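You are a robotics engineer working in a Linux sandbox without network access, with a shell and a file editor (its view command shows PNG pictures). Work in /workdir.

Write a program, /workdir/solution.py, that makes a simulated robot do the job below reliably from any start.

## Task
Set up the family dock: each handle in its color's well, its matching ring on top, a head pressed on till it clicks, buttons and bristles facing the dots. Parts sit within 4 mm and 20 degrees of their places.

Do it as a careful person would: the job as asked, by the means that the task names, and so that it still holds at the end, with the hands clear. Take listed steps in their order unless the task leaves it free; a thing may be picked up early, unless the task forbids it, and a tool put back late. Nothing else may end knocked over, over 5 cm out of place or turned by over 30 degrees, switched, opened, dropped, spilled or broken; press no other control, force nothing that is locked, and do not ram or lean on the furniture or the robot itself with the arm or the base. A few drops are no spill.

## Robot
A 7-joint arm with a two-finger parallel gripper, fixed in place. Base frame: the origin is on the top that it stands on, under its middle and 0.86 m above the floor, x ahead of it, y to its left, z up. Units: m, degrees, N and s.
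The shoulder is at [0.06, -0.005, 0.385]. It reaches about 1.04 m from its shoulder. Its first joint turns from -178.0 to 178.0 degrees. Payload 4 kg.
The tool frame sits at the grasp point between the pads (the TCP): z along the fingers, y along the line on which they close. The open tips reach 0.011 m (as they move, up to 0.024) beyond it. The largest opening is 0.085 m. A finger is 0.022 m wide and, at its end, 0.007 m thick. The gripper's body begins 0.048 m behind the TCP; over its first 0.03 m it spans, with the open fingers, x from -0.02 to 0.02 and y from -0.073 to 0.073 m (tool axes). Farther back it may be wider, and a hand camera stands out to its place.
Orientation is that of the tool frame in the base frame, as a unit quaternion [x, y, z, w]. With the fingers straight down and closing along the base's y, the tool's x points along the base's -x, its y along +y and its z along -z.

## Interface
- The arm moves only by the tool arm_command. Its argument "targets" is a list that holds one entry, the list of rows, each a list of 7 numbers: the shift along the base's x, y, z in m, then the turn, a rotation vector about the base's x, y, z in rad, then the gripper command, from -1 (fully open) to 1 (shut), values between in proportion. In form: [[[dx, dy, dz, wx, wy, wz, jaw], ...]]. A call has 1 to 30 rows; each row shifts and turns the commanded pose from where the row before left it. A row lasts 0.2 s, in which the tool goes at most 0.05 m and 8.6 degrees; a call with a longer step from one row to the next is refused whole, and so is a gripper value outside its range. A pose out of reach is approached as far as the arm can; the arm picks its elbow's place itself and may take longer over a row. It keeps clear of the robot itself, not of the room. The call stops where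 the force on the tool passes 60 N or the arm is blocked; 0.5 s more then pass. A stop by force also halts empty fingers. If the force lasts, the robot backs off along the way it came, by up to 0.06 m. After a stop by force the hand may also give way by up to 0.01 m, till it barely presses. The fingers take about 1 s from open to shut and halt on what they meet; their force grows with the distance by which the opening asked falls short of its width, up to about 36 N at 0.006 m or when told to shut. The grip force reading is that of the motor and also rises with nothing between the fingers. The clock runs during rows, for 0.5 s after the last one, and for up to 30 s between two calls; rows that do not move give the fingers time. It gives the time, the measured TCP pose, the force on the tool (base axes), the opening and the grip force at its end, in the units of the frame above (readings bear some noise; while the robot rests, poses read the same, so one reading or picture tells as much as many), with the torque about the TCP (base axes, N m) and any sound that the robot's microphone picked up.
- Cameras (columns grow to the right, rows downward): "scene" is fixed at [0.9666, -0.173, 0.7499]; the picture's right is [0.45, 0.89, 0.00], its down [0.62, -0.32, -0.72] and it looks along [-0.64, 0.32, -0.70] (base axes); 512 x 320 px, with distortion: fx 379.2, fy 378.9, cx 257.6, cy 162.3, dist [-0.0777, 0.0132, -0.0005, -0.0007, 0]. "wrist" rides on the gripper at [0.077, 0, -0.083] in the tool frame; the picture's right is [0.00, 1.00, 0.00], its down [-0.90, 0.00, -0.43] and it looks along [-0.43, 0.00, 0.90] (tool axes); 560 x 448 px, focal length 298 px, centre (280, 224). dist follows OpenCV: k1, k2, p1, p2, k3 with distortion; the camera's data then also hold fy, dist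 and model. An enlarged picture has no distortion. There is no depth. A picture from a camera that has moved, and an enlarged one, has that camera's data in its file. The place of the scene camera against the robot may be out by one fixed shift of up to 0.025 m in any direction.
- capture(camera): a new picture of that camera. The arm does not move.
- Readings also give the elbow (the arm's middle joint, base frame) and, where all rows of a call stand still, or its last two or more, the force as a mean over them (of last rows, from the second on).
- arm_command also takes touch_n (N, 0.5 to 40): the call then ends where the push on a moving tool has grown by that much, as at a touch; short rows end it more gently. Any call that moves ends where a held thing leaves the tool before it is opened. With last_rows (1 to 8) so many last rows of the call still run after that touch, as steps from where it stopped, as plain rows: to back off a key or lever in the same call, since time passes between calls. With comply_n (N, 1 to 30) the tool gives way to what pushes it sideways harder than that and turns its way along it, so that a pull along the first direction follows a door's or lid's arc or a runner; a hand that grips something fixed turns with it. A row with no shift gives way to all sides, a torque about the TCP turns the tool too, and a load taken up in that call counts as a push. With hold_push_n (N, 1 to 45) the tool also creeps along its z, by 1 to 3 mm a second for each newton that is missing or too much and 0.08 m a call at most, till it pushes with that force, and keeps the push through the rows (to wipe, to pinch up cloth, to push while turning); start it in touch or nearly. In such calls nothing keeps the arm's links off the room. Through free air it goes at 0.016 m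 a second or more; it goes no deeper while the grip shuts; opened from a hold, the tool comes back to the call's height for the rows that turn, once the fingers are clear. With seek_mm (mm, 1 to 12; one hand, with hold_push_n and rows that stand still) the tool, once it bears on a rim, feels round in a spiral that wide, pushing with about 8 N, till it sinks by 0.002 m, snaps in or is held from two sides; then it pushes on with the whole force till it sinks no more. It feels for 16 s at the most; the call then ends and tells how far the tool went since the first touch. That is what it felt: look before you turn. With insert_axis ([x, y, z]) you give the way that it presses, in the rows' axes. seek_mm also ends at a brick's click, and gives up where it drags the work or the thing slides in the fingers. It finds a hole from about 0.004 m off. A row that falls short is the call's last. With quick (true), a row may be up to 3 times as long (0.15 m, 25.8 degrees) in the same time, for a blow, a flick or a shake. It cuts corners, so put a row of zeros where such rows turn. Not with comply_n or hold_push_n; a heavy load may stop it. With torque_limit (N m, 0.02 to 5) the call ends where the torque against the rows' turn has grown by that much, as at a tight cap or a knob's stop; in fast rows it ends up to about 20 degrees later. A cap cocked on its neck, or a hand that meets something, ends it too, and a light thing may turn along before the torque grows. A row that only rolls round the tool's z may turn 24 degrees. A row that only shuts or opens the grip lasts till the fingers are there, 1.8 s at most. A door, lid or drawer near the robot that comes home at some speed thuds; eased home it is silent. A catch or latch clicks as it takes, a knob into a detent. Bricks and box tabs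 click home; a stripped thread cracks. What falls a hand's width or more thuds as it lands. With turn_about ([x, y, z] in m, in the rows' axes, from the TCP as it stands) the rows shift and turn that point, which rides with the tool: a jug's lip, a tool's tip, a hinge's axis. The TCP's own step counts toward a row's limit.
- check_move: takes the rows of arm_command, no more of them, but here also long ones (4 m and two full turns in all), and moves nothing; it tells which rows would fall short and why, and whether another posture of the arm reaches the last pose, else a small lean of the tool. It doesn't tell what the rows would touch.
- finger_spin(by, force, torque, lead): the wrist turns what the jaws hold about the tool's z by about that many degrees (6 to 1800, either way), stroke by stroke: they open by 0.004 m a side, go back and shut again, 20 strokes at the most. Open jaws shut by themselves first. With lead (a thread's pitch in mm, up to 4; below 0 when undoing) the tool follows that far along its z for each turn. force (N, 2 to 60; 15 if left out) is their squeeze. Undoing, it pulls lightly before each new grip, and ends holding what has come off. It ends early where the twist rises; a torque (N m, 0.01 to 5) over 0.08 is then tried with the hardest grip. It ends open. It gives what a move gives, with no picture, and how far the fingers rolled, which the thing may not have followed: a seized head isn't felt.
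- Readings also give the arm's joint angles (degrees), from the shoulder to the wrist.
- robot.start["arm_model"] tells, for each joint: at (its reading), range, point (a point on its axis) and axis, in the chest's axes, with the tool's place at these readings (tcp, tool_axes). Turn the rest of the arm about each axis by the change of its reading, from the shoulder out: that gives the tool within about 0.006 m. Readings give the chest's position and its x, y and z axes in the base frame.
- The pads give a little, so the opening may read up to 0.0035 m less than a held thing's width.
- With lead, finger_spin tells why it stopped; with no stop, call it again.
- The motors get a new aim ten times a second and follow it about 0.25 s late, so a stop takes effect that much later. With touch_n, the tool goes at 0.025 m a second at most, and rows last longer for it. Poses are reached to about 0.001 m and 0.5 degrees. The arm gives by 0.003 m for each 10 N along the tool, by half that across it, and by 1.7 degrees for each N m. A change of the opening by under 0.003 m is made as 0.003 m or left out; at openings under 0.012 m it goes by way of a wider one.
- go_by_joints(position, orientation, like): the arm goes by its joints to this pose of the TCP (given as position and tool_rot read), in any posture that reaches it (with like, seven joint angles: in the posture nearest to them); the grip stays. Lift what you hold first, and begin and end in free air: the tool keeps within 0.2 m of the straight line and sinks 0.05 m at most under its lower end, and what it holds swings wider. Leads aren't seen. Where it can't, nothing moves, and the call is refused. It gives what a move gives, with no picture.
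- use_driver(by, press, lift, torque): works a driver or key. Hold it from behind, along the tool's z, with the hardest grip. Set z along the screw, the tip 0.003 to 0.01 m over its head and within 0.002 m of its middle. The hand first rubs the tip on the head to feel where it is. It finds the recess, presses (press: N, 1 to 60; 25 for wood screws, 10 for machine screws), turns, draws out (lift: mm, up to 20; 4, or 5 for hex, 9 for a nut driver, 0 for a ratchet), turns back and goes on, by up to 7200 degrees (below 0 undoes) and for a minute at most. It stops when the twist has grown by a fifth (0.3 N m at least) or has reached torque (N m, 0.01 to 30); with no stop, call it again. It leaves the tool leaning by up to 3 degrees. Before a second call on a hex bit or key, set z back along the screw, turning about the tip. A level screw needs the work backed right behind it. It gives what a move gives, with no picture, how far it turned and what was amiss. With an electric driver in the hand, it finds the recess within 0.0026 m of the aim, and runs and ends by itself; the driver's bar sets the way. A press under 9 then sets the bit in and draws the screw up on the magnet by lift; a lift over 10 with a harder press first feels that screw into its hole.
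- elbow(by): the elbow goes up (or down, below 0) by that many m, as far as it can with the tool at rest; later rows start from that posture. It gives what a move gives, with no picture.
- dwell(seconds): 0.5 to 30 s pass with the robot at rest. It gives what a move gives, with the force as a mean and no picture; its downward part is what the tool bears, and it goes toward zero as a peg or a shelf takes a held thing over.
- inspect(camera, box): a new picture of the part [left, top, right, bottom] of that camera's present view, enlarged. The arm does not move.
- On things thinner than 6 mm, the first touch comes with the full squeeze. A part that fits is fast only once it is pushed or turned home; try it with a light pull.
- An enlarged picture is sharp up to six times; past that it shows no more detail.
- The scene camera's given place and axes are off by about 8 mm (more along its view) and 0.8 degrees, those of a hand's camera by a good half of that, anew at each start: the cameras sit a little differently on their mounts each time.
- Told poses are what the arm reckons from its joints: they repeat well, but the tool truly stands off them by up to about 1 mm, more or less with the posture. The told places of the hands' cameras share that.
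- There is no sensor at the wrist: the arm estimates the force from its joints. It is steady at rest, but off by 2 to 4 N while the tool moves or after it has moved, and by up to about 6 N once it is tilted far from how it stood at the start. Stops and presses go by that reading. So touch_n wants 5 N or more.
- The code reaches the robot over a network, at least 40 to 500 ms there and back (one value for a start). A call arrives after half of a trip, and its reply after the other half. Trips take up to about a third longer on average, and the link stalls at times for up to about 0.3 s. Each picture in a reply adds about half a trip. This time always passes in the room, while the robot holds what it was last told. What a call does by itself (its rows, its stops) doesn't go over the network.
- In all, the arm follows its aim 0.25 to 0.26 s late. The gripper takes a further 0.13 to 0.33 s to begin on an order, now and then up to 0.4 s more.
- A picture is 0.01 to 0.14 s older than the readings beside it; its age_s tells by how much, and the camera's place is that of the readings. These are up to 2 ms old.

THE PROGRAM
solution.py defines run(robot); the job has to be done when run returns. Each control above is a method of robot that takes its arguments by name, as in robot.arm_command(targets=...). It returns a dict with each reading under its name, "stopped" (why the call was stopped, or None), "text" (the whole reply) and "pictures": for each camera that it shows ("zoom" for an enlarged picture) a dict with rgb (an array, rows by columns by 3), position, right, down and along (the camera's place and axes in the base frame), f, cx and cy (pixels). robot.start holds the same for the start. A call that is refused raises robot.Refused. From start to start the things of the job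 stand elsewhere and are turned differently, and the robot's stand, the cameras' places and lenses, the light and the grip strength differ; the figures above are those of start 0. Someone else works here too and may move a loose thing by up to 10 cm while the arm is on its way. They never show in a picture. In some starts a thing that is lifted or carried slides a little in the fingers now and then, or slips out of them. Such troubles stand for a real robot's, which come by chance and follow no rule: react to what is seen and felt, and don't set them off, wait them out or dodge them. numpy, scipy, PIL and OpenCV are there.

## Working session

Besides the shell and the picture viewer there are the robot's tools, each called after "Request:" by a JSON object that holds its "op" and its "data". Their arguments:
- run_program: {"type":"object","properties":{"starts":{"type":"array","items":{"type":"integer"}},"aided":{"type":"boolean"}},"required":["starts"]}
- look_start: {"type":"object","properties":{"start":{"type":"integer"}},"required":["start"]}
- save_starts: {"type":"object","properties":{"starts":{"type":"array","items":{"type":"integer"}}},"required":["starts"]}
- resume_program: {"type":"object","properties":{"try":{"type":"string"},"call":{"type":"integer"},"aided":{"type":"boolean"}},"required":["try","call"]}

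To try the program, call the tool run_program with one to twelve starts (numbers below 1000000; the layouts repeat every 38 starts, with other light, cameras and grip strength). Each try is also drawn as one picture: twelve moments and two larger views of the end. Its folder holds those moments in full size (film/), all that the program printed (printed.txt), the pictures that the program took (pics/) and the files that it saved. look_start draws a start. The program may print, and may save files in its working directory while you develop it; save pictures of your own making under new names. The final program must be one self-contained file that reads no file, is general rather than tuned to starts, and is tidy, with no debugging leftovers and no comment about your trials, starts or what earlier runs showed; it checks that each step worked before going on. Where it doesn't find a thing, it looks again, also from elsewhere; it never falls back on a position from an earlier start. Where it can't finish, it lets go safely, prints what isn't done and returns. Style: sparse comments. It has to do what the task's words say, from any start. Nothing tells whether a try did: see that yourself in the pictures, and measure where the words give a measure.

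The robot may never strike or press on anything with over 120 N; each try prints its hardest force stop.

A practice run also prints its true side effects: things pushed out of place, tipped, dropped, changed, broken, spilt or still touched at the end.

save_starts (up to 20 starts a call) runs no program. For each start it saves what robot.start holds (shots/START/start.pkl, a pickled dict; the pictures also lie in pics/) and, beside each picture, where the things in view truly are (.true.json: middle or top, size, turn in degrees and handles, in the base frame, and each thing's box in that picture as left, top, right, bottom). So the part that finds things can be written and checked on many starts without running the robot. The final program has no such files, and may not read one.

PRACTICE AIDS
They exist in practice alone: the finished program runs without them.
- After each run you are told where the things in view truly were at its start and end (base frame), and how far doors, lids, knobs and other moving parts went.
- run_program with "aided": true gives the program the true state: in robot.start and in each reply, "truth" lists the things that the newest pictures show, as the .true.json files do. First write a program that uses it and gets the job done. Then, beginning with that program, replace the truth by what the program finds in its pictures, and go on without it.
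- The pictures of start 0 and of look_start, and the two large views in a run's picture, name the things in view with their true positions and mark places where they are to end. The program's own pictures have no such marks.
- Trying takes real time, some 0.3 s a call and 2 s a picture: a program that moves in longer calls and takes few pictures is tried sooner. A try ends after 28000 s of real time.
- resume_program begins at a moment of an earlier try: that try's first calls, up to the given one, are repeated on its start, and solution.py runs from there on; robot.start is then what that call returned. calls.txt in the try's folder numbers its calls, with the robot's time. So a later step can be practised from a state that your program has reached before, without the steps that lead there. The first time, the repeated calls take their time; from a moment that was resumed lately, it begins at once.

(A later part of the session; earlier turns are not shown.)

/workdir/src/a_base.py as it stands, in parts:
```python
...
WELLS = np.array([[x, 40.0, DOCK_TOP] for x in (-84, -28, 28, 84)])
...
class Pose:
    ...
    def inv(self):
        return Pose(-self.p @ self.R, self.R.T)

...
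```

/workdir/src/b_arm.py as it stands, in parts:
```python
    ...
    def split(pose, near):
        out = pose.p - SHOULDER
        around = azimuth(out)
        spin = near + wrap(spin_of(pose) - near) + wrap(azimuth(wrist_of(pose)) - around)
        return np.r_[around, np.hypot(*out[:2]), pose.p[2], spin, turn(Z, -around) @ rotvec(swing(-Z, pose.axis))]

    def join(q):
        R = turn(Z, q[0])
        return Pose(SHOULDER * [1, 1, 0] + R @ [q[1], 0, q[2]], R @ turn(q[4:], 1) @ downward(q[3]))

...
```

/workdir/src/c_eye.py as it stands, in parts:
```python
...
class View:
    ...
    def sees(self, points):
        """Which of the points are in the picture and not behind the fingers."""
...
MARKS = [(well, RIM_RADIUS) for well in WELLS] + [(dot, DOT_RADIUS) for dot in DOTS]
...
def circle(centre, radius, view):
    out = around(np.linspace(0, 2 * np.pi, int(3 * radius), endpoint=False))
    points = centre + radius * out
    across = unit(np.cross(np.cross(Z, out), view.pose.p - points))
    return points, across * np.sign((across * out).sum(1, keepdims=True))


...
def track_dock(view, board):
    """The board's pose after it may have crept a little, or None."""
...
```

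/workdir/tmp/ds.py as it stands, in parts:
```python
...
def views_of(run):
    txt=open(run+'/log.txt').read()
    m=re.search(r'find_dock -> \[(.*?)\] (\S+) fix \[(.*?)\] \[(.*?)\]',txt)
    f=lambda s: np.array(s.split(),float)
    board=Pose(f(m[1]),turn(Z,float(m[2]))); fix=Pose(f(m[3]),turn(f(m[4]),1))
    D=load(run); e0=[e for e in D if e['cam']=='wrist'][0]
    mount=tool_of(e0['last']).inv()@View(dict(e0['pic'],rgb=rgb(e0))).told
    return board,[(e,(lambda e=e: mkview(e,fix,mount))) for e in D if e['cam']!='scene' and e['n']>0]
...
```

```bash
cd /workdir && cat src/spy.py src/dev.py; cat tmp/ds.py tmp/sm.py tmp/ll.sh tmp/pics.py; ls runs tmp
```

```text
import pickle, time
np.set_printoptions(suppress=True, precision=1, linewidth=200)
LOG = []
TAG = ['']
class Spy:
    def __init__(s, robot):
        s.r = robot; s.start = robot.start; s.Refused = robot.Refused; s.n = 0; s.truth = {}; s.last = robot.start; s.fresh=[]
        s.note('start', {}, robot.start)
    def note(s, name, kw, rep):
        d = {k: v for k, v in rep.items() if k not in ('pictures', 'text')}
        d['pics'] = {c: {k: v for k, v in p.items() if k != 'rgb'} for c, p in rep.get('pictures', {}).items()}
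        LOG.append((s.n, name, TAG[0], kw, d))
        if 'position' in rep: s.last = rep
        if rep.get('pictures') and 'truth' in rep: s.fresh = rep['truth']
        if rep.get('stopped') or rep.get('heard'): say('   #', s.n, name, rep.get('stopped'), rep.get('heard', ''), rep.get('wrist_force'))
    def __getattr__(s, name):
        def call(**kw):
            s.n += 1
            rep = getattr(s.r, name)(**kw)
            s.note(name, kw, rep)
            return rep
        return call
TEXT = []
def say(*a):
    TEXT.append(' '.join(str(x) for x in a))
def dump():
    pickle.dump(LOG, open('log.pkl', 'wb')); open('log.txt', 'w').write('\n'.join(TEXT) + '\n')


# ---- development logging only
import time as _t, traceback as _tb
def _fmt(x):
    if isinstance(x, Pose): return f"P{(JOB[0].board.inv() @ x).p if JOB[0].board else x.p}"
    if isinstance(x, float): return f'{x:.2f}'
    if isinstance(x, tuple): return '(' + ' '.join(map(_fmt, x)) + ')'
    if isinstance(x, list): return f'[{len(x)}]'
    return str(x)
JOB = [None]; DEPTH = [0]
def _truth(part, near):
    name = {'handle': part.colour + ' brush', 'ring': part.colour + ' marker', 'head': 'brush head'}[part.kind]
    ts = [t for t in JOB[0].robot.fresh if name in t['name']]
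    return min(ts, key=lambda t: np.linalg.norm(np.array(t['centre']) * 1e3 - near), default=None)
def _cmp(part, pose):
    if pose is None: return 'none'
    B = JOB[0].board; c = pose @ (part.length / 2 * Z); t = _truth(part, c)
    s = f"c{B.inv() @ c} t{angle(pose.axis, Z):.0f} y{wrap(azimuth(pose.R[:, 0]) - azimuth(B.R[:, 0])):.0f}"
    if t: s += f" | true d{(np.array(t['centre']) * 1e3 - c) @ B.R} t{t['tilt']} y{wrap(t['yaw'] - azimuth(B.R[:, 0])):.0f}"
    return s
def _log(*a): say(JOB[0].robot.n, ' ' * DEPTH[0], *a)
def _wrapm(cls, name, after=None, quiet=False):
    f = getattr(cls, name)
    def g(self, *a, **k):
        if not quiet: _log(name, *map(_fmt, a)); TAG[0] = ' '.join([name, *[str(x) for x in a if isinstance(x, (Part, str))]])
        DEPTH[0] += 1
        try: r = f(self, *a, **k)
        except Exception as e:
            if not getattr(e, 'seen', 0): _log('!!', type(e).__name__, str(e)[:200]); e.seen = 1
            raise
        finally: DEPTH[0] -= 1
        if after: _log(' ', name, '->', after(self, r, *a))
        return r
    setattr(cls, name, g)
def _wrapf(name, after):
    f = globals()[name]
    def g(*a, **k):
        r = f(*a, **k); _log(name, after(r, *a)); return r
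    globals()[name] = g
_wrapf('identify', lambda r, part, guess, *a: f'{part} q{r[1]:.2f} {_cmp(part, r[0])}')
_wrapf('in_hand', lambda r, part, hold, view: f'{part} q{r[1]:.2f} d{r[0].p - hold.p} a{angle(r[0].axis, hold.axis):.1f} {_cmp(part, view.tool @ r[0])}')
_wrapf('upright_fit', lambda r, part, guess, view: f'{part} q{r[1]:.2f} d{r[0].p - guess.p} {_cmp(part, r[0])}')
_wrapf('facing', lambda r, part, pose, view: r and round(wrap(azimuth(r.R[:, 0]) - azimuth(JOB[0].board.R[:, 0]))))
_fit = fit
def fit(part, *a, **k):
    r = _fit(part, *a, **k)
    if part.shown[0] > 100: _log('top', f'q{r[1]:.2f}', _cmp(JOB[0].stack(int(np.argmin(np.linalg.norm(JOB[0].board @ WELLS - r[0].p, axis=1))))[0], r[0]))
    return r
for _n in ('search', 'find_face', 'set_down', 'set_aside', 'install', 'press_top', 'check', 'let_go', 'review', 'clear_the_way', 'approach', 'measure_hold', 'sight_seat'):
    _wrapm(Job, _n, quiet=_n in ('approach',), after=(lambda s, r, part, well: f"cost {r.cost:.0f} yaw {azimuth((s.board.inv() @ r.tool).R[:, 0]):.0f} lean {angle(r.tool.axis, -Z):.0f} open {r.opening} at {r.tool.inv() @ part.centre} q{s.arm.joints.round()}") if _n == 'approach' else None)
_wrapm(Job, 'judge', lambda s, r, *a: r[0], quiet=True)
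_wrapm(Job, 'find_dock', lambda s, r: f'{s.board.p} {azimuth(s.board.R[:, 0]):.1f} fix {s.eye.fix.p} {rotvec(s.eye.fix.R)} {s.colours}')
_wrapm(Job, 'press', lambda s, r, floor, most: f'{r} z{s.arm.pose.p[2] - floor - 3:.1f} ' + ' '.join(f"{d['position'][2] * 1e3 - floor - 3:.1f}:{d['wrist_force'][2]:.0f}" for n, name, tag, kw, d in LOG if tag == 'press' and n > PRESS[0] and 'position' in d) + (PRESS.__setitem__(0, s.robot.n) or ''))
PRESS = [0]
_wrapm(Arm, 'lower', lambda s, r, *a: f'{r:.1f} side {(s.pose.p - s.aim.p)[:2]} F{s.force} w{s.width:.1f}', quiet=True)
_wrapm(Arm, 'grip', lambda s, r, o: f'{o} w{s.width:.1f}', quiet=True)
_wrapm(Arm, 'unwind')
_say = say
def say(*a):
    if a and a[0] == '   #':
        if a[3] and 'changed by as much' in a[3] and not a[4]: return
        a = (a[1], '   #', str(a[3])[:90], *a[4:])
    _say(*a)
_Job = Job
class Job(_Job):
    def __init__(s, robot): JOB[0] = s; _Job.__init__(s, robot)
_run = run
def run(robot):
    t0 = _t.process_time()
    try: _run(Spy(robot))
    except Exception: say(_tb.format_exc()); raise
    finally: say('cpu', round(_t.process_time() - t0)); dump()
# dataset of zoom views of real-program runs, with fix + truth
from vis import *
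import re
def views_of(run):
    txt=open(run+'/log.txt').read()
    m=re.search(r'find_dock -> \[(.*?)\] (\S+) fix \[(.*?)\] \[(.*?)\]',txt)
    f=lambda s: np.array(s.split(),float)
    board=Pose(f(m[1]),turn(Z,float(m[2]))); fix=Pose(f(m[3]),turn(f(m[4]),1))
    D=load(run); e0=[e for e in D if e['cam']=='wrist'][0]
    mount=tool_of(e0['last']).inv()@View(dict(e0['pic'],rgb=rgb(e0))).told
    return board,[(e,(lambda e=e: mkview(e,fix,mount))) for e in D if e['cam']!='scene' and e['n']>0]
def part_of(t):
    n=t['name']
    if 'handle' in n: return Part('handle',n.split()[0])
    if 'marker' in n: return Part('ring',n.split()[0])
    if 'brush head' in n: return Part('head','white')
# short summary of a run's log: troubles, low qualities, big errors
import sys,re,glob
for run in sorted(sum((glob.glob('/workdir/runs/'+a+'*') for a in sys.argv[1:]),[])):
    try: L=open(run+'/log.txt').read().splitlines()
    except Exception as e: print(run,e); continue
    print('==',run.split('/')[-1],L[-2].split()[0],'calls',L[-1])
    for l in L:
        s=False
        m=re.search(r'(identify|in_hand|upright_fit|top)( \w+ (\w+))? q([\d.]+)',l)
        if m:
            q=float(m[4]); s=q<{'identify':.62 if m[3]=='handle' else .8,'in_hand':.55,'upright_fit':.5,'top':.85}[m[1]]
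            d=re.search(r'true d\[(.*?)\]',l)
            if d and max(abs(float(x)) for x in d[1].split())>3: s=True
        if re.search(r'!!|unwind|set_aside|press_top|judge -> [a-z]|Error|File ',l): s=True
        if '#' in l and 'snap' not in l: s=True
        m=re.search(r'lower -> (\S+)',l)
        if m and (float(m[1])>21 or 7.5<float(m[1])<13): s=True
        if s: print(re.sub(r'\s+',' ',l)[:170])
#!/bin/sh
# ll.sh run/start a b
awk -v a=$2 -v b=$3 '$1+0>=a && $1+0<=b' /workdir/runs/$(echo $1 | sed 's,/,_start,')/log.txt | grep -v -E "^[0-9]+ +(let_go|search \[|measure_hold|sight_seat|check )" | sed 's/  */ /g; s/\[ /[/g' | cut -c1-${4:-150}
# pics.py cols scale run:n,n run:n ...
import sys
from data import *
ims=[];labs=[]
for a in sys.argv[3:]:
    r,ns=a.split(':'); D=load('/workdir/runs/'+r.replace('/','_start'))
    for n in ns.split(','):
        for e in D:
            if str(e['n'])==n and e['cam']!='scene': ims.append(rgb(e)); labs.append(f"{r} {n} {e['tag']}")
sheet(ims,labs,cols=int(sys.argv[1]),scale=float(sys.argv[2]))
runs:
002_start1
004_start0
005_start0
006_start0
007_start0
008_start0
009_start0
010_start13
010_start21
010_start23
010_start24
010_start25
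010_start27
010_start3
010_start33
010_start35
010_start36
010_start7
010_start8
011_start0
012_start12
012_start2
013_start0
013_start12
013_start15
013_start22
013_start26
013_start29
013_start31
013_start9
014_start0
014_start3
015_start0
015_start12
015_start22
015_start9

tmp:
a.png
b.png
ba.py
c_eye_v1.py
data.py
ds.py
f1.pkl
f1.py
f2.py
f3.py
f4.py
f5.py
f6.py
f7.py
g1.py
g2.py
h.png
hand.py
lay.py
lg.py
ll.sh
m1.png
m2.png
m_handle.png
m_head.png
m_ring.png
ma.png
mb.png
o1.txt
o2.txt
o9.txt
pics.py
rect.py
sm.py
t10.py
t11.py
t12.py
t13.py
t14.py
t15.py
t16.py
t17.py
t2.py
t3.py
t4.py
t5.py
t6.py
t7.py
t8.py
t9.py
tp2.py
tp3.py
tplan.py
vis.py
```

```bash
cd /workdir && python3 tmp/sm.py 015_start12 | head -120; cat runs/015_start12/printed.txt | head -60
```

```text
== 015_start12 654 calls cpu 110
35 identify white head q0.99 c[-237. 89. 38.3] t15 y60 | true d[407.1 -13.2 10.9] t0 y-0
36 identify white head q0.39 c[-42.7 6. 67.5] t0 y-0 | true d[212.8 69.9 -18.3] t0 y-0
37 identify white head q0.64 c[-167. 64.4 64.3] t70 y-83 | true d[337.1 11.5 -15.1] t0 y-0
143 set_aside green ring
149 # stopped in row 1: the force on the tool passed its limit at 60 N (the readings are from af [-0.5, -0.1, 0.4]
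178 set_aside purple ring
246 !! Trouble the white head does not sit right in the fingers
248 lower -> 32.4 side [-0.4 -0.5] F[-0.4 -0.3 1.7] w9.9
255 !! Trouble the white head is no longer where it was
260 identify white head q0.92 c[241.3 -61.8 41.2] t52 y167 | true d[ 13.8 -3.3 -23. ] t97 y-50
271 top q0.54 c[-80.1 41.3 94. ] t0 y-0 | true d[-3.6 -1.3 -0.8] t0 y-0
273 lower -> 21.3 side [0.2 0.7] F[ 0. -1.7 2.9] w14.8
287 judge -> does not show its face
290 judge -> does not face its dot
293 judge -> does not face its dot
296 judge -> does not face its dot
296 !! Trouble the white head does not face its dot
324 set_aside white head
334 lower -> 8.7 side [-1. 0.8] F[-1.7 -1. 0.3] w23.9
334 !! Trouble something is in the way at the white head
335 set_aside white head
341 lower -> 8.1 side [ 0.3 -0.5] F[-1.3 -3.1 1.8] w23.9
341 !! Trouble something is in the way at the white head
342 set_aside white head
348 lower -> 7.6 side [-0.7 0.9] F[-2.2 -1.3 0.2] w23.9
348 !! Trouble something is in the way at the white head
349 set_aside white head
354 !! Trouble something is in the way at the white head
355 set_aside white head
361 !! Trouble something is in the way at the white head
362 set_aside white head
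370 !! Trouble the white head does not sit right in the fingers
378 set_aside white head
385 !! Trouble the white head does not sit right in the fingers
390 set_aside white head
397 !! Trouble the white head does not sit right in the fingers
402 set_aside white head
406 identify white head q0.98 c[250.5 -71.6 24.4] t83 y122 | true d[ 0. 1.5 -6.2] t91 y117
406 !! Trouble the white head is no longer where it was
412 identify white head q0.94 c[238.8 -68.1 41.8] t51 y140 | true d[ 11.8 -1.9 -23.6] t91 y117
413 identify white head q0.62 c[-159.4 104. 48.3] t31 y64 | true d[ 73.6 -68.5 136.9] t0 y-24
414 identify white head q0.92 c[238.8 -68.1 41.6] t51 y140 | true d[ 11.8 -2. -23.4] t91 y117
418 identify white head q0.29 c[-18.1 -5.7 72.6] t54 y-78 | true d[ 46.9 40.9 112.6] t0 y1
419 identify white head q0.57 c[24.7 71.5 32.8] t43 y-61 | true d[ 4.2 -36.3 152.4] t0 y1
420 identify white head q0.51 c[208.6 94.4 25.7] t60 y-40 | true d[ 42. -164.4 -7.4] t91 y117
424 identify white head q0.65 c[-92.7 82.8 34.9] t37 y56 | true d[ 7. -47.2 150.4] t0 y-24
425 identify white head q0.98 c[248.4 -70.3 32. ] t71 y125 | true d[ 2.2 0.2 -13.8] t91 y117
426 identify white head q0.55 c[-293.3 109.1 50.1] t6 y59 | true d[207.6 -73.6 135.1] t0 y-24
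431 identify white head q0.53 c[29.9 12.3 7.9] t90 y-128 | true d[ -1. 22.9 177.3] t0 y1
432 identify white head q0.35 c[-24.7 64.8 58.1] t80 y-130 | true d[ 53.5 -29.6 127.1] t0 y1
433 identify white head q0.52 c[ 230.4 -103.8 2.5] t58 y-143 | true d[20.1 33.7 15.7] t91 y117
437 identify white head q0.32 c[ 6.1 41.2 81.6] t24 y147 | true d[ 22.7 -6. 103.7] t0 y1
438 identify white head q0.35 c[-22.5 66.4 77.4] t68 y124 | true d[ 51.3 -31.2 107.9] t0 y1
439 identify white head q0.38 c[ 4.9 61.2 90. ] t28 y87 | true d[ 23.9 -26. 95.2] t0 y1
444 identify white head q0.16 c[-33.5 84.5 49.5] t0 y0 | true d[-52.2 -49. 135.7] t0 y-24
445 identify white head q0.37 c[-37.7 55.8 47.7] t34 y28 | true d[-48. -20.2 137.6] t0 y-24
446 identify white head q0.45 c[-57.7 1.3 79. ] t36 y-69 | true d[-28. 34.3 106.2] t0 y-24
450 identify white head q1.00 c[246.2 -79.1 41.9] t51 y47 | true d[ 4.4 9. -23.7] t91 y117
451 identify white head q0.00 none
452 identify white head q0.50 c[ 81.4 -20.4 50.7] t93 y-85 | true d[ 1.9 53.4 134.6] t0 y1
457 identify white head q0.33 c[-47.7 18.7 58. ] t32 y-149 | true d[-38.1 16.8 127.2] t0 y-24
458 identify white head q0.34 c[-257. 74.2 59.5] t0 y0 | true d[171.2 -38.7 125.7] t0 y-24
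459 identify white head q0.37 c[-13.1 5.3 81.5] t0 y0 | true d[ 41.9 29.9 103.7] t0 y1
463 set_aside white head
484 # stopped in row 11: the held thing left the tool; the commanded pose is now the measured on thud [-0.1, -0.2, 0.7]
484 !! Trouble the arm did not arrive (stopped in row 11: the held thing left the tool; the commanded pose is now the measured one)
492 set_aside white head
503 in_hand white head q0.53 d[-0.5 0.1 0.3] a0.1 c[ 59.9 -159.8 82.8] t0 y10 | true d[-0.5 -1.7 1.4] t2 y22
512 identify white head q0.77 c[ 60.3 -160. 37.5] t0 y22 | true d[ 0.4 -1.4 -0.3] t0 y21
516 # stopped in row 4: the held thing left the tool; the commanded pose is now the measured one [0.5, -0.2, 0.9]
516 !! Trouble the arm was stopped (stopped in row 4: the held thing left the tool; the commanded pose is now the measured one)
518 lower -> 32.7 side [0.3 0.5] F[ 1.3 -1.2 1.2] w10.4
524 identify white head q0.66 c[ 61.8 -159.3 37.5] t0 y22 | true d[ 1.8 -0.7 -0.3] t0 y70
524 !! Trouble the white head is no longer where it was
529 identify white head q0.57 c[-172.8 113.5 21.7] t30 y64 | true d[ 87. -77.9 163.5] t0 y-24
530 identify white head q0.52 c[-34.8 71.3 19.3] t39 y30 | true d[-51. -35.8 165.9] t0 y-24
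531 identify white head q0.51 c[-34.7 71.2 19.1] t39 y30 | true d[-51. -35.7 166.1] t0 y-24
535 identify white head q0.67 c[39.7 73.1 15.9] t39 y-51 | true d[-10.9 -37.9 169.3] t0 y1
536 identify white head q0.34 c[-25.1 15.3 72.8] t53 y-57 | true d[ 53.9 19.9 112.4] t0 y1
537 identify white head q0.42 c[166.7 76.5 50.9] t53 y-112 | true d[-83.5 -43.6 134.3] t0 y1
541 identify white head q0.85 c[-38.6 36.9 89.6] t26 y60 | true d[-47.1 -1.3 95.7] t0 y-24
542 identify white head q0.57 c[-287.3 102.8 50.3] t13 y58 | true d[201.5 -67.3 134.9] t0 y-24
543 identify white head q0.41 c[-29.1 13.1 72.5] t54 y58 | true d[-56.7 22.4 112.8] t0 y-24
548 identify white head q0.51 c[28.9 12.6 10. ] t87 y-129 | true d[ -0.1 22.6 175.2] t0 y1
549 identify white head q0.31 c[-1.6 38.7 71.5] t56 y40 | true d[ 30.4 -3.5 113.7] t0 y1
550 identify white head q0.54 c[ 231. -106.3 2. ] t58 y-143 | true d[-167.4 -53.8 35.2] t0 y70
554 identify white head q0.35 c[-43. 47. 82.2] t16 y-30 | true d[-42.7 -11.5 103. ] t0 y-24
555 identify white head q0.37 c[-22.5 66.5 77.5] t68 y124 | true d[ 51.3 -31.3 107.7] t0 y1
556 identify white head q0.37 c[ 2. 31.5 87.6] t73 y-32 | true d[26.8 3.7 97.6] t0 y1
561 identify white head q0.39 c[-37.9 55.7 47.5] t34 y27 | true d[-47.8 -20.2 137.7] t0 y-24
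562 identify white head q0.40 c[-37.9 55.7 47.6] t34 y28 | true d[-47.9 -20.2 137.7] t0 y-24
563 identify white head q0.37 c[-37.8 55.7 47.8] t33 y28 | true d[-47.9 -20.2 137.5] t0 y-24
567 identify white head q0.00 none
568 identify white head q0.48 c[111.8 30.4 20.9] t120 y3 | true d[-28.5 2.5 164.3] t0 y1
569 identify white head q0.51 c[ 81.8 -35.2 76. ] t87 y-81 | true d[ 1.5 68.2 109.2] t0 y1
574 identify white head q0.35 c[-47.8 18.7 57.9] t32 y-148 | true d[-37.9 16.9 127.3] t0 y-24
575 identify white head q0.36 c[-257.1 74.3 59.5] t0 y-0 | true d[171.3 -38.8 125.7] t0 y-24
576 identify white head q0.40 c[-13.3 5.4 81.5] t0 y0 | true d[ 42.1 29.8 103.7] t0 y1
580 identify white head q0.42 c[110.8 51.7 81.5] t0 y-0 | true d[-27.5 -18.8 103.7] t0 y1
581 identify white head q0.65 c[110.3 51.9 81.5] t0 y-0 | true d[-27. -19. 103.7] t0 y1
582 identify white head q0.37 c[-11.6 15.1 67.7] t64 y85 | true d[ 40.4 20.1 117.5] t0 y1
586 identify white head q0.38 c[-43.2 57.8 67.5] t0 y-0 | true d[-42.6 -22.3 117.7] t0 y-24
587 identify white head q0.68 c[-39.6 -0.9 50.3] t13 y150 | true d[-46.1 36.4 134.9] t0 y-24
588 identify white head q0.46 c[182.5 -72.3 31.3] t47 y-147 | true d[-118.9 -87.8 6. ] t0 y70
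592 identify white head q0.43 c[-17.5 59.2 46.3] t39 y0 | true d[ 46.3 -24. 139. ] t0 y1
593 identify white head q0.36 c[-11.5 71.4 28.8] t93 y-111 | true d[ 40.3 -36.2 156.4] t0 y1
594 identify white head q0.44 c[-35.1 65.6 34. ] t84 y95 | true d[-50.7 -30.1 151.3] t0 y-24
598 identify white head q0.62 c[ 34.9 -16.9 50. ] t95 y85 | true d[ -6.1 52.1 135.2] t0 y1
599 identify white head q0.35 c[86.8 61.8 36.4] t30 y-29 | true d[ -3.6 -28.9 148.9] t0 y1
600 identify white head q0.47 c[108.4 42.5 30.2] t115 y-3 | true d[-25.2 -9.5 155.1] t0 y1
615 upright_fit pink ring q0.46 d[ 1.9 -2.6 0.3] c[-84.5 36.8 144.3] t0 y0 | true d[ 0.1 0.1 -1.1] t0 y-55
621 upright_fit green ring q0.41 d[ 2.7 -1.5 -0.2] c[ 28.8 37. 143.8] t0 y-0 | true d[-0. -0.4 -0.6] t180 y85
624 upright_fit purple ring q0.14 d[ 2.1 -1.2 0. ] c[ 84.6 37.7 144. ] t0 y0 | true d[-0.6 -2.6 -0.8] t0 y-135
624 judge -> is not in its seat
627 upright_fit purple ring q0.13 d[ 2.1 -2.4 1.1] c[ 83.8 36.8 145.1] t0 y-0 | true d[ 0.2 -1.7 -1.8] t0 y-135
627 judge -> is not in its seat
630 upright_fit purple ring q0.11 d[ 1.8 -1.5 -0.1] c[ 84.2 37.6 143.9] t0 y-0 | true d[-0.2 -2.6 -0.7] t0 y-135
630 judge -> is not in its seat
633 upright_fit purple ring q0.12 d[ 0.5 -2.1 -0.3] c[ 82.9 38.2 143.7] t1 y0 | true d[ 1.1 -3.1 -0.5] t0 y-135
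Trouble: the white head does not sit right in the fingers
Trouble: the white head is no longer where it was
Trouble: the white head does not face its dot
Trouble: something is in the way at the white head
Trouble: something is in the way at the white head
Trouble: something is in the way at the white head
Trouble: something is in the way at the white head
Trouble: something is in the way at the white head
Trouble: the white head does not sit right in the fingers
Trouble: the white head does not sit right in the fingers
Trouble: the white head does not sit right in the fingers
Trouble: the white head is no longer where it was
Trouble: the arm did not arrive (stopped in row 11: the held thing left the tool; the commanded pose is now the measured one)
Trouble: the arm was stopped (stopped in row 4: the held thing left the tool; the commanded pose is now the measured one)
Trouble: the white head is no longer where it was
Not done: the purple ring is not in its seat; the white head is not in its seat; the white head does not face its dot
```

```bash
cd /workdir && cat tmp/data.py tmp/vis.py; cat tmp/tplan.py; ls runs/015_start12 runs/015_start12/film
```

```text
import pickle,glob,numpy as np,cv2,os
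def load(run):
    L=pickle.load(open(run+'/log.pkl','rb'))
    files=sorted(glob.glob(run+'/pics/*.png'),key=lambda f:(int(os.path.basename(f).split('_')[0]),f))
    out=[];k=0;last=None
    for n,name,tag,kw,d in L:
        if 'position' in d: last=d
        for cam in sorted(d['pics']):
            assert files[k].endswith(cam+'.png'),(files[k],cam)
            out.append(dict(n=n,tag=tag,cam=cam,src=kw.get('camera',cam),file=files[k],pic=d['pics'][cam],last=last,truth=d.get('truth',[]))); k+=1
    return out
def rgb(e): return cv2.imread(e['file'])[...,::-1].copy()
def sheet(ims,labels,out='/workdir/tmp/m1.png',cols=3,scale=0.8):
    T=[]
    for im,l in zip(ims,labels):
        c=np.zeros((448,560,3),np.uint8); im=im[:448,:560]; c[:im.shape[0],:im.shape[1]]=im
        c=cv2.resize(c,None,fx=scale,fy=scale,interpolation=cv2.INTER_AREA); cv2.putText(c,l,(3,14),0,0.45,(0,0,0),3); cv2.putText(c,l,(3,14),0,0.45,(255,255,0),1); T.append(c)
    while len(T)%cols: T.append(0*T[0])
    cv2.imwrite(out,np.vstack([np.hstack(T[i:i+cols]) for i in range(0,len(T),cols)])[...,::-1])
if __name__=='__main__':
    import sys
    D=load(sys.argv[1]); ns=sys.argv[4:]
    E=[e for e in D if str(e['n']) in ns or any(not s.isdigit() and s in e['tag'] for s in ns)]
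    sheet([rgb(e) for e in E],[f"{e['n']} {e['tag']}" for e in E],cols=int(sys.argv[2]),scale=float(sys.argv[3]))
import sys,json,time,pickle,glob
sys.path.insert(0,'/workdir/tmp')
from data import *
import os
for n in ('a_base','b_arm','c_eye','d_plan'):
    exec(compile(open(f'/workdir/src/{n}.py').read(),n,'exec'))
np.set_printoptions(suppress=True,precision=2,linewidth=200)
I=Pose([0,0,0])
def true_board(things):
    p=[t for t in things if 'handle' in t['name']][0]; R=turn(Z,p['yaw'])
    HP=dict(zip(HUES,[(-170,-45),(-170,50),(-235,50),(-235,-45)]))
    return Pose(np.array([*p['centre'][:2],0])*1e3-R@[*HP[p['name'].split()[0]],0],R)
def tool_of(rep): return Pose(1e3*np.array(rep['position']),Rotation.from_quat(rep['tool_rot']).as_matrix())
def mkview(e,fix,mount):
    return View(dict(e['pic'],rgb=rgb(e)),fix,mount,e['last']['gripper_width']*1e3)
def draw(view,pts,col=(255,0,0),im=None):
    im=(view.rgb*255).astype(np.uint8).copy() if im is None else im
    for u,v in view.project(pts): cv2.circle(im,(int(round(u*16)),int(round(v*16))),14,col,-1,cv2.LINE_AA,4)
    return im
exec(open('/workdir/tmp/vis.py').read())
from functools import partial
np.set_printoptions(suppress=True,precision=1)
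def layout(s):
    L={}
    for c in ('scene','wrist'):
        for t in json.load(open(f'/workdir/shots/{s}/pics/000_{c}.true.json'))['things']:
            if 'yaw' in t and t['name'] not in L: L[t['name']]=t
    B=true_board(list(L.values()))
    parts=[Part('handle',c,B@Pose([*xy,12])) for c,xy in zip(HUES,[(-170,-45),(-170,50),(-235,50),(-235,-45)])]
    parts+=[Part('head','white',B@Pose([*xy,12])) for xy in [(170,-65.5),(235,-65.5),(170,78.5),(235,78.5)]]
    for c in HUES:
        t=L.get(c+' marker ring')
        if not t: continue
        b=B.inv()@(np.array(t['centre'])*1e3); a=Z
        o=np.sign(b[1])*Y if abs(b[1])>100 else np.sign(b[0])*X
        if t['tilt'] not in (0,180): a=o*np.sin(np.radians(t['tilt']))+Z*abs(np.cos(np.radians(t['tilt'])))
        parts.append(Part('ring',c,B@Pose(b-4*a,swing(Z,a))))
    return B,parts
def desc(B,part,g):
    if g is None or g.tool is None: return 'NONE'
    t=B.inv()@g[1]; h=g[1].inv()@part.centre
    return f"c{g[0]:.0f} yaw{azimuth(t.R[:,0]):.0f} lean{angle(t.axis,-Z):.0f} x{h[0]:.0f} w{g[3]:.0f}"
if __name__=='__main__':
  for s in map(int,sys.argv[1:]):
    B,parts=layout(s); t0=time.time()
    seat=lambda p,i: B@Pose([*WELLS[i][:2],SEATS[p.kind]])
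    idx={c:i for i,c in enumerate(HUES)}
    oth=lambda p:[q for q in parts if q is not p]
    spots=B@np.array([[60,-160,0.],[0,-160,0]])
    early={p:plan_grasp(p,B,Room(B,oth(p)),Room(B,oth(p)),partial(puttings,p,spots,B)) for p in parts[8:]}
    out=[]
    for p in parts[:4]:
        r=Room(B,oth(p)); g=plan_grasp(p,B,r,r,partial(seatings,p,seat(p,idx[p.colour]))); 
        if g.cost>8: out.append(p.colour+' '+desc(B,p,g))
        p.pose=seat(p,idx[p.colour])
    if out: print(s,'handles',out)
    for p in parts[8:]:
        r=Room(B,oth(p)); r2=Room(B,[q for q in oth(p) if q is not parts[idx[p.colour]]]); g=plan_grasp(p,B,r,r2,partial(seatings,p,seat(p,idx[p.colour]))) if p.tilt<15 else None
        if g and g[0]<12: continue
        g2=plan_grasp(p,B,r,r,partial(puttings,p,spots,B))
        print(s,p,B.inv()@p.centre,round(p.tilt),'| direct',desc(B,p,g),'| late',desc(B,p,g2),'| early',desc(B,p,early[p]))
    parts=parts[:8]; out=[]
    left=parts[4:]
    for i in (3,2,1,0):
        gs=[(plan_grasp(p,B,Room(B,oth(p)),Room(B,[q for q in oth(p) if q is not parts[i]]),partial(seatings,p,seat(p,i))),p) for p in left]
        g,p=min(gs,key=lambda t:t[0][0]); left.remove(p)
        if g.cost>8: out.append(desc(B,p,g))
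        p.pose=seat(p,i)
    if out or time.time()-t0>15: print(s,'heads',out,round(time.time()-t0,1))
runs/015_start12:
calls.txt
film
film.png
log.pkl
log.txt
pics
printed.txt
solution.py

runs/015_start12/film:
00_0s.png
01_39s.png
02_76s.png
03_113s.png
04_161s.png
05_245s.png
06_382s.png
07_536s.png
08_711s.png
09_833s.png
10_977s.png
11_1092s.png
```

```bash
cd /workdir && tmp/ll.sh 015/12 236 260 130; echo ...; tmp/ll.sh 015/12 362 402 130 | grep -E "grip|lower|approach|identify"; echo ...; tmp/ll.sh 015/12 460 524 130 | grep -E "grip|lower|approach|identify|in_hand|!!"; for s in 0 9 22; do grep -h "lower ->" runs/015_start$s/log.txt | awk '{printf "%s ", $4}'; echo; done
```

```text
236 grip -> 30.0 w30.0
239 upright_fit white head q1.00 d[0.5 -1.6 1.2] c[83.8 38.9 186.6] t1 y-0 | true d[-1. -1.7 -1.4] t1 y1
239 facing 0
239 judge -> None
239 install white head 2
242 identify white head q0.98 c[234.2 -66.4 49.5] t0 y-0 | true d[0.3 -2.1 -0.3] t0 y-0
242 facing -2
242 approach -> cost 9 yaw 43 lean 8 open 30.0 at [3.6 0. -6.8] q[54. 74. -11. 32. 7. 69. 32.]
244 lower -> -0.3 side [-0.4 -0.3] F[-0.1 0. 2. ] w30.0
245 grip -> 0 w16.4
246 !! Trouble the white head does not sit right in the fingers
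247 grip -> 0 w9.9
248 lower -> 32.4 side [-0.4 -0.5] F[-0.4 -0.3 1.7] w9.9
249 grip -> 30.0 w29.5
251 install white head 1
255 identify white head q0.83 c[254.2 -65.5 19.2] t97 y131 | true d[0.9 0.5 -1. ] t97 y-50
255 facing None
255 !! Trouble the white head is no longer where it was
260 identify white head q0.92 c[241.3 -61.8 41.2] t52 y167 | true d[13.8 -3.3 -23. ] t97 y-50
260 facing -36
260 install white head 0
...
366 identify white head q0.95 c[255.1 -64.4 17.9] t95 y-53 | true d[0.4 -0.8 0.3] t97 y-50
366 approach -> cost 54 yaw 42 lean 15 open 27.0 at [17.4 -0. 25.5] q[64. 77. 4. 25. 10. 73. 21.]
368 lower -> 0.3 side [0.7 -0.5] F[-1. -2.7 2.6] w27.2
369 grip -> 0 w15.3
371 grip -> 0 w0.0
372 grip -> 27.0 w26.7
378 identify white head q0.90 c[249.9 -69.2 18.6] t93 y133 | true d[-1.4 -0.1 -0.4] t93 y98
382 identify white head q1.00 c[249.5 -69.8 19.3] t92 y132 | true d[-1.1 0.4 -1.1] t93 y98
382 approach -> cost 50 yaw 43 lean 30 open 24.0 at [6.4 -0. 29. ] q[40. 64. -20. 67. -5. 28. 47.]
384 lower -> -1.1 side [0.1 -0.4] F[-0.8 -0.4 1.7] w23.9
385 grip -> 0 w15.5
386 grip -> 0 w15.5
387 lower -> -1.2 side [-2.9 -0.5] F[-2.6 -1.9 2.1] w15.5
388 grip -> 24.0 w23.9
394 identify white head q0.95 c[252.3 -72.3 18.7] t93 y121 | true d[-1. 1.5 -0.5] t94 y84
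394 approach -> cost 55 yaw -146 lean 35 open 24.0 at [-5.9 0. 30.7] q[56. 62. 13. 69. -53. 37. -103.]
396 lower -> 1.5 side [0.4 0.8] F[-0.7 -0.4 0.7] w23.9
397 grip -> 0 w16.8
398 grip -> 0 w16.8
399 lower -> 1.3 side [-2.9 1.3] F[-3.4 -1.3 1.6] w16.8
400 grip -> 24.0 w23.9
...
463 identify white head q0.99 c[251.4 -70.9 20.4] t89 y123 | true d[-0.8 0.8 -2.2] t91 y117
466 identify white head q0.97 c[251.5 -70.9 20. ] t90 y-58 | true d[-0.9 0.8 -1.8] t91 y117
469 identify white head q0.99 c[251.3 -71.3 21. ] t88 y-60 | true d[-0.7 1.2 -2.8] t91 y117
472 identify white head q0.98 c[251.4 -71. 20.1] t90 y-60 | true d[-0.8 1. -1.9] t91 y117
475 identify white head q0.99 c[251.1 -71.2 20.4] t89 y-64 | true d[-0.5 1.1 -2.2] t91 y117
478 identify white head q0.98 c[251.6 -71.3 20.6] t89 y123 | true d[-1. 1.2 -2.4] t91 y117
478 approach -> cost 48 yaw 28 lean 21 open 22.0 at [-0.5 0. 24.8] q[45. 78. -22. 28. 2. 69. 26.]
480 lower -> -0.4 side [-0.3 0.3] F[-0.8 -0.7 1.7] w22.0
481 grip -> 0 w9.9
484 !! Trouble the arm did not arrive (stopped in row 11: the held thing left the tool; the commanded pose is now the measured one
485 grip -> 0 w0.0
486 grip -> 22.0 w22.0
492 identify white head q0.98 c[144.6 -129.2 10.9] t103 y23 | true d[-2.4 -0.6 2.3] t104 y76
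495 identify white head q1.00 c[143.4 -128.5 12.3] t105 y40 | true d[-1.1 -1.3 0.9] t104 y76
495 approach -> cost 16 yaw -57 lean 47 open 24.0 at [6.5 0. 25.2] q[29. 76. -14. 49. -32. 74. -39.]
497 lower -> 0.9 side [0. 0.1] F[-0.2 -0.2 2.4] w23.9
498 grip -> 0 w8.0
503 in_hand white head q0.53 d[-0.5 0.1 0.3] a0.1 c[59.9 -159.8 82.8] t0 y10 | true d[-0.5 -1.7 1.4] t2 y22
505 lower -> 1.0 side [0.2 0.1] F[0.1 -1.8 1.3] w8.0
506 grip -> 24.0 w23.7
509 identify white head q0.98 c[59.8 -160.1 37.5] t0 y10 | true d[1. -1.4 -0.3] t0 y21
512 identify white head q0.77 c[60.3 -160. 37.5] t0 y22 | true d[0.4 -1.4 -0.3] t0 y21
512 approach -> cost 4 yaw -23 lean 0 open 30.0 at [0. -0. -7.] q[61. 53. 15. 84. -17. 46. -18.]
514 lower -> 0.2 side [-0.2 0.1] F[-1.5 -1.4 0.9] w30.4
515 grip -> 0 w16.4
516 !! Trouble the arm was stopped (stopped in row 4: the held thing left the tool; the commanded pose is now the measured one)
517 grip -> 0 w10.4
518 lower -> 32.7 side [0.3 0.5] F[1.3 -1.2 1.2] w10.4
519 grip -> 30.0 w29.5
524 identify white head q0.66 c[61.8 -159.3 37.5] t0 y22 | true d[1.8 -0.7 -0.3] t0 y70
524 !! Trouble the white head is no longer where it was
-1.2 5.9 -0.3 6.0 0.2 6.3 0.0 5.3 -0.2 5.5 -0.4 -0.3 -0.4 5.8 -0.9 5.6 -1.2 -0.9 -0.5 5.7 0.2 19.4 -0.5 17.5 0.3 16.0 0.2 17.3 
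-1.2 6.0 -0.2 6.4 -0.1 6.1 -0.1 6.4 0.1 0.3 0.7 5.8 -0.3 6.3 0.6 -0.2 6.0 -0.3 6.1 0.1 18.7 -0.2 17.9 -1.1 17.1 0.3 17.0 
-0.5 6.3 -0.6 6.3 -0.1 6.4 0.5 6.2 0.4 5.7 -0.3 5.8 0.4 5.8 -1.2 -0.6 -0.8 13.8 5.6 0.4 19.7 -1.3 19.3 -0.8 17.4 0.8 18.9 
```

```bash
cd /workdir/tmp && cat > t20.py <<'E'
from ds import *
for r in ('015_start0','015_start9','015_start22','015_start12'):
    run='/workdir/runs/'+r
    B,V=views_of(run); out=[]
    for e,mk in V:
        if e['tag'].startswith('sight_seat') and e['cam']=='zoom':
            v=mk(); b=track_dock(v,B)
            pts=np.concatenate([circle(B@c,r_,v)[0] for c,r_ in MARKS])
            out.append(f"{e['n']}{e['tag'].split()[1][:2]} n{v.sees(pts).sum()} "+(str(((B.inv()@b)@WELLS.mean(0)-WELLS.mean(0))[:2].round(1)) if b else 'FAIL'))
            if b: B=b
    print(r,'; '.join(out))
E
python3 t20.py; python3 pics.py 3 0.8 015/12:271,270,624 015/0:58,160,220 2>&1 | tail -2; grep -n "sight_seat" ../runs/015_start0/log.txt | head -12 | tr '\n' ' '
```

```text
015_start0 45ha n87 [-0.3 -0.2]; 62ha n97 [0.2 0.2]; 79ha n97 [0.2 0.2]; 102ha n86 [-0.4 -0.2]; 122ri n33 FAIL; 158ri n98 [0.3 0.2]; 175ri n114 [0.1 0.3]; 208ri n116 [-0.3 -0.1]; 225he n113 [-0.   0.2]; 252he n114 [ 0.3 -0.2]; 278he n97 [ 0.2 -0.4]; 303he n54 [-0.5 -0.3]
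015_start9 48ha n85 [-0.  -0.6]; 65ha n93 [-0.1  0.2]; 82ha n92 [0.  0.2]; 99ha n84 [0.2 0.5]; 146ri n35 FAIL; 163ri n90 [ 0.1 -0.3]; 201ri n114 [0.1 0.4]; 218ri n115 [-0.1 -0.3]; 235he n112 [0.1 0.4]; 264he n111 [ 0.  -0.4]; 289he n93 [ 0.1 -0.2]; 314he n67 [ 0.4 -0.1]
015_start22 49ha n87 [-0.2 -0.4]; 66ha n96 [-0.1  0.4]; 83ha n96 [ 0.2 -0.2]; 100ha n84 [-0.1  0.4]; 117ri n32 FAIL; 134ri n98 [ 0.4 -0.4]; 151ri n107 [-0.3  0.2]; 187ri n110 [0.  0.1]; 205he n107 [-0.1  0.1]; 233he n104 [0.2 0.1]; 261he n83 [ 0.2 -0.2]; 286he n40 [-0.  -0.2]
015_start12 52ha n86 [-0. -0.]; 69ha n96 [ 0.1 -0.1]; 86ha n96 [-0.3  0.1]; 103ha n85 [ 0.2 -0.5]; 120ri n33 [0.1 0.8]; 137ri n100 [ 0.2 -0.5]; 172ri n115 [-0.2 -0.1]; 207ri n115 [-0.2  0. ]; 224he n110 [ 0.1 -0.1]; 271he n65 [-0.   0.7]; 308he n111 [-0.  -0.6]
33:44   sight_seat handle 0 48:61   sight_seat handle 1 63:78   sight_seat handle 2 83:101   sight_seat handle 3 100:121   sight_seat ring 0 125:157   sight_seat ring 1 139:174   sight_seat ring 2 164:207   sight_seat ring 3 179:224   sight_seat head 3 198:251   sight_seat head 2 217:277   sight_seat head 1 236:302   sight_seat head 0 
```

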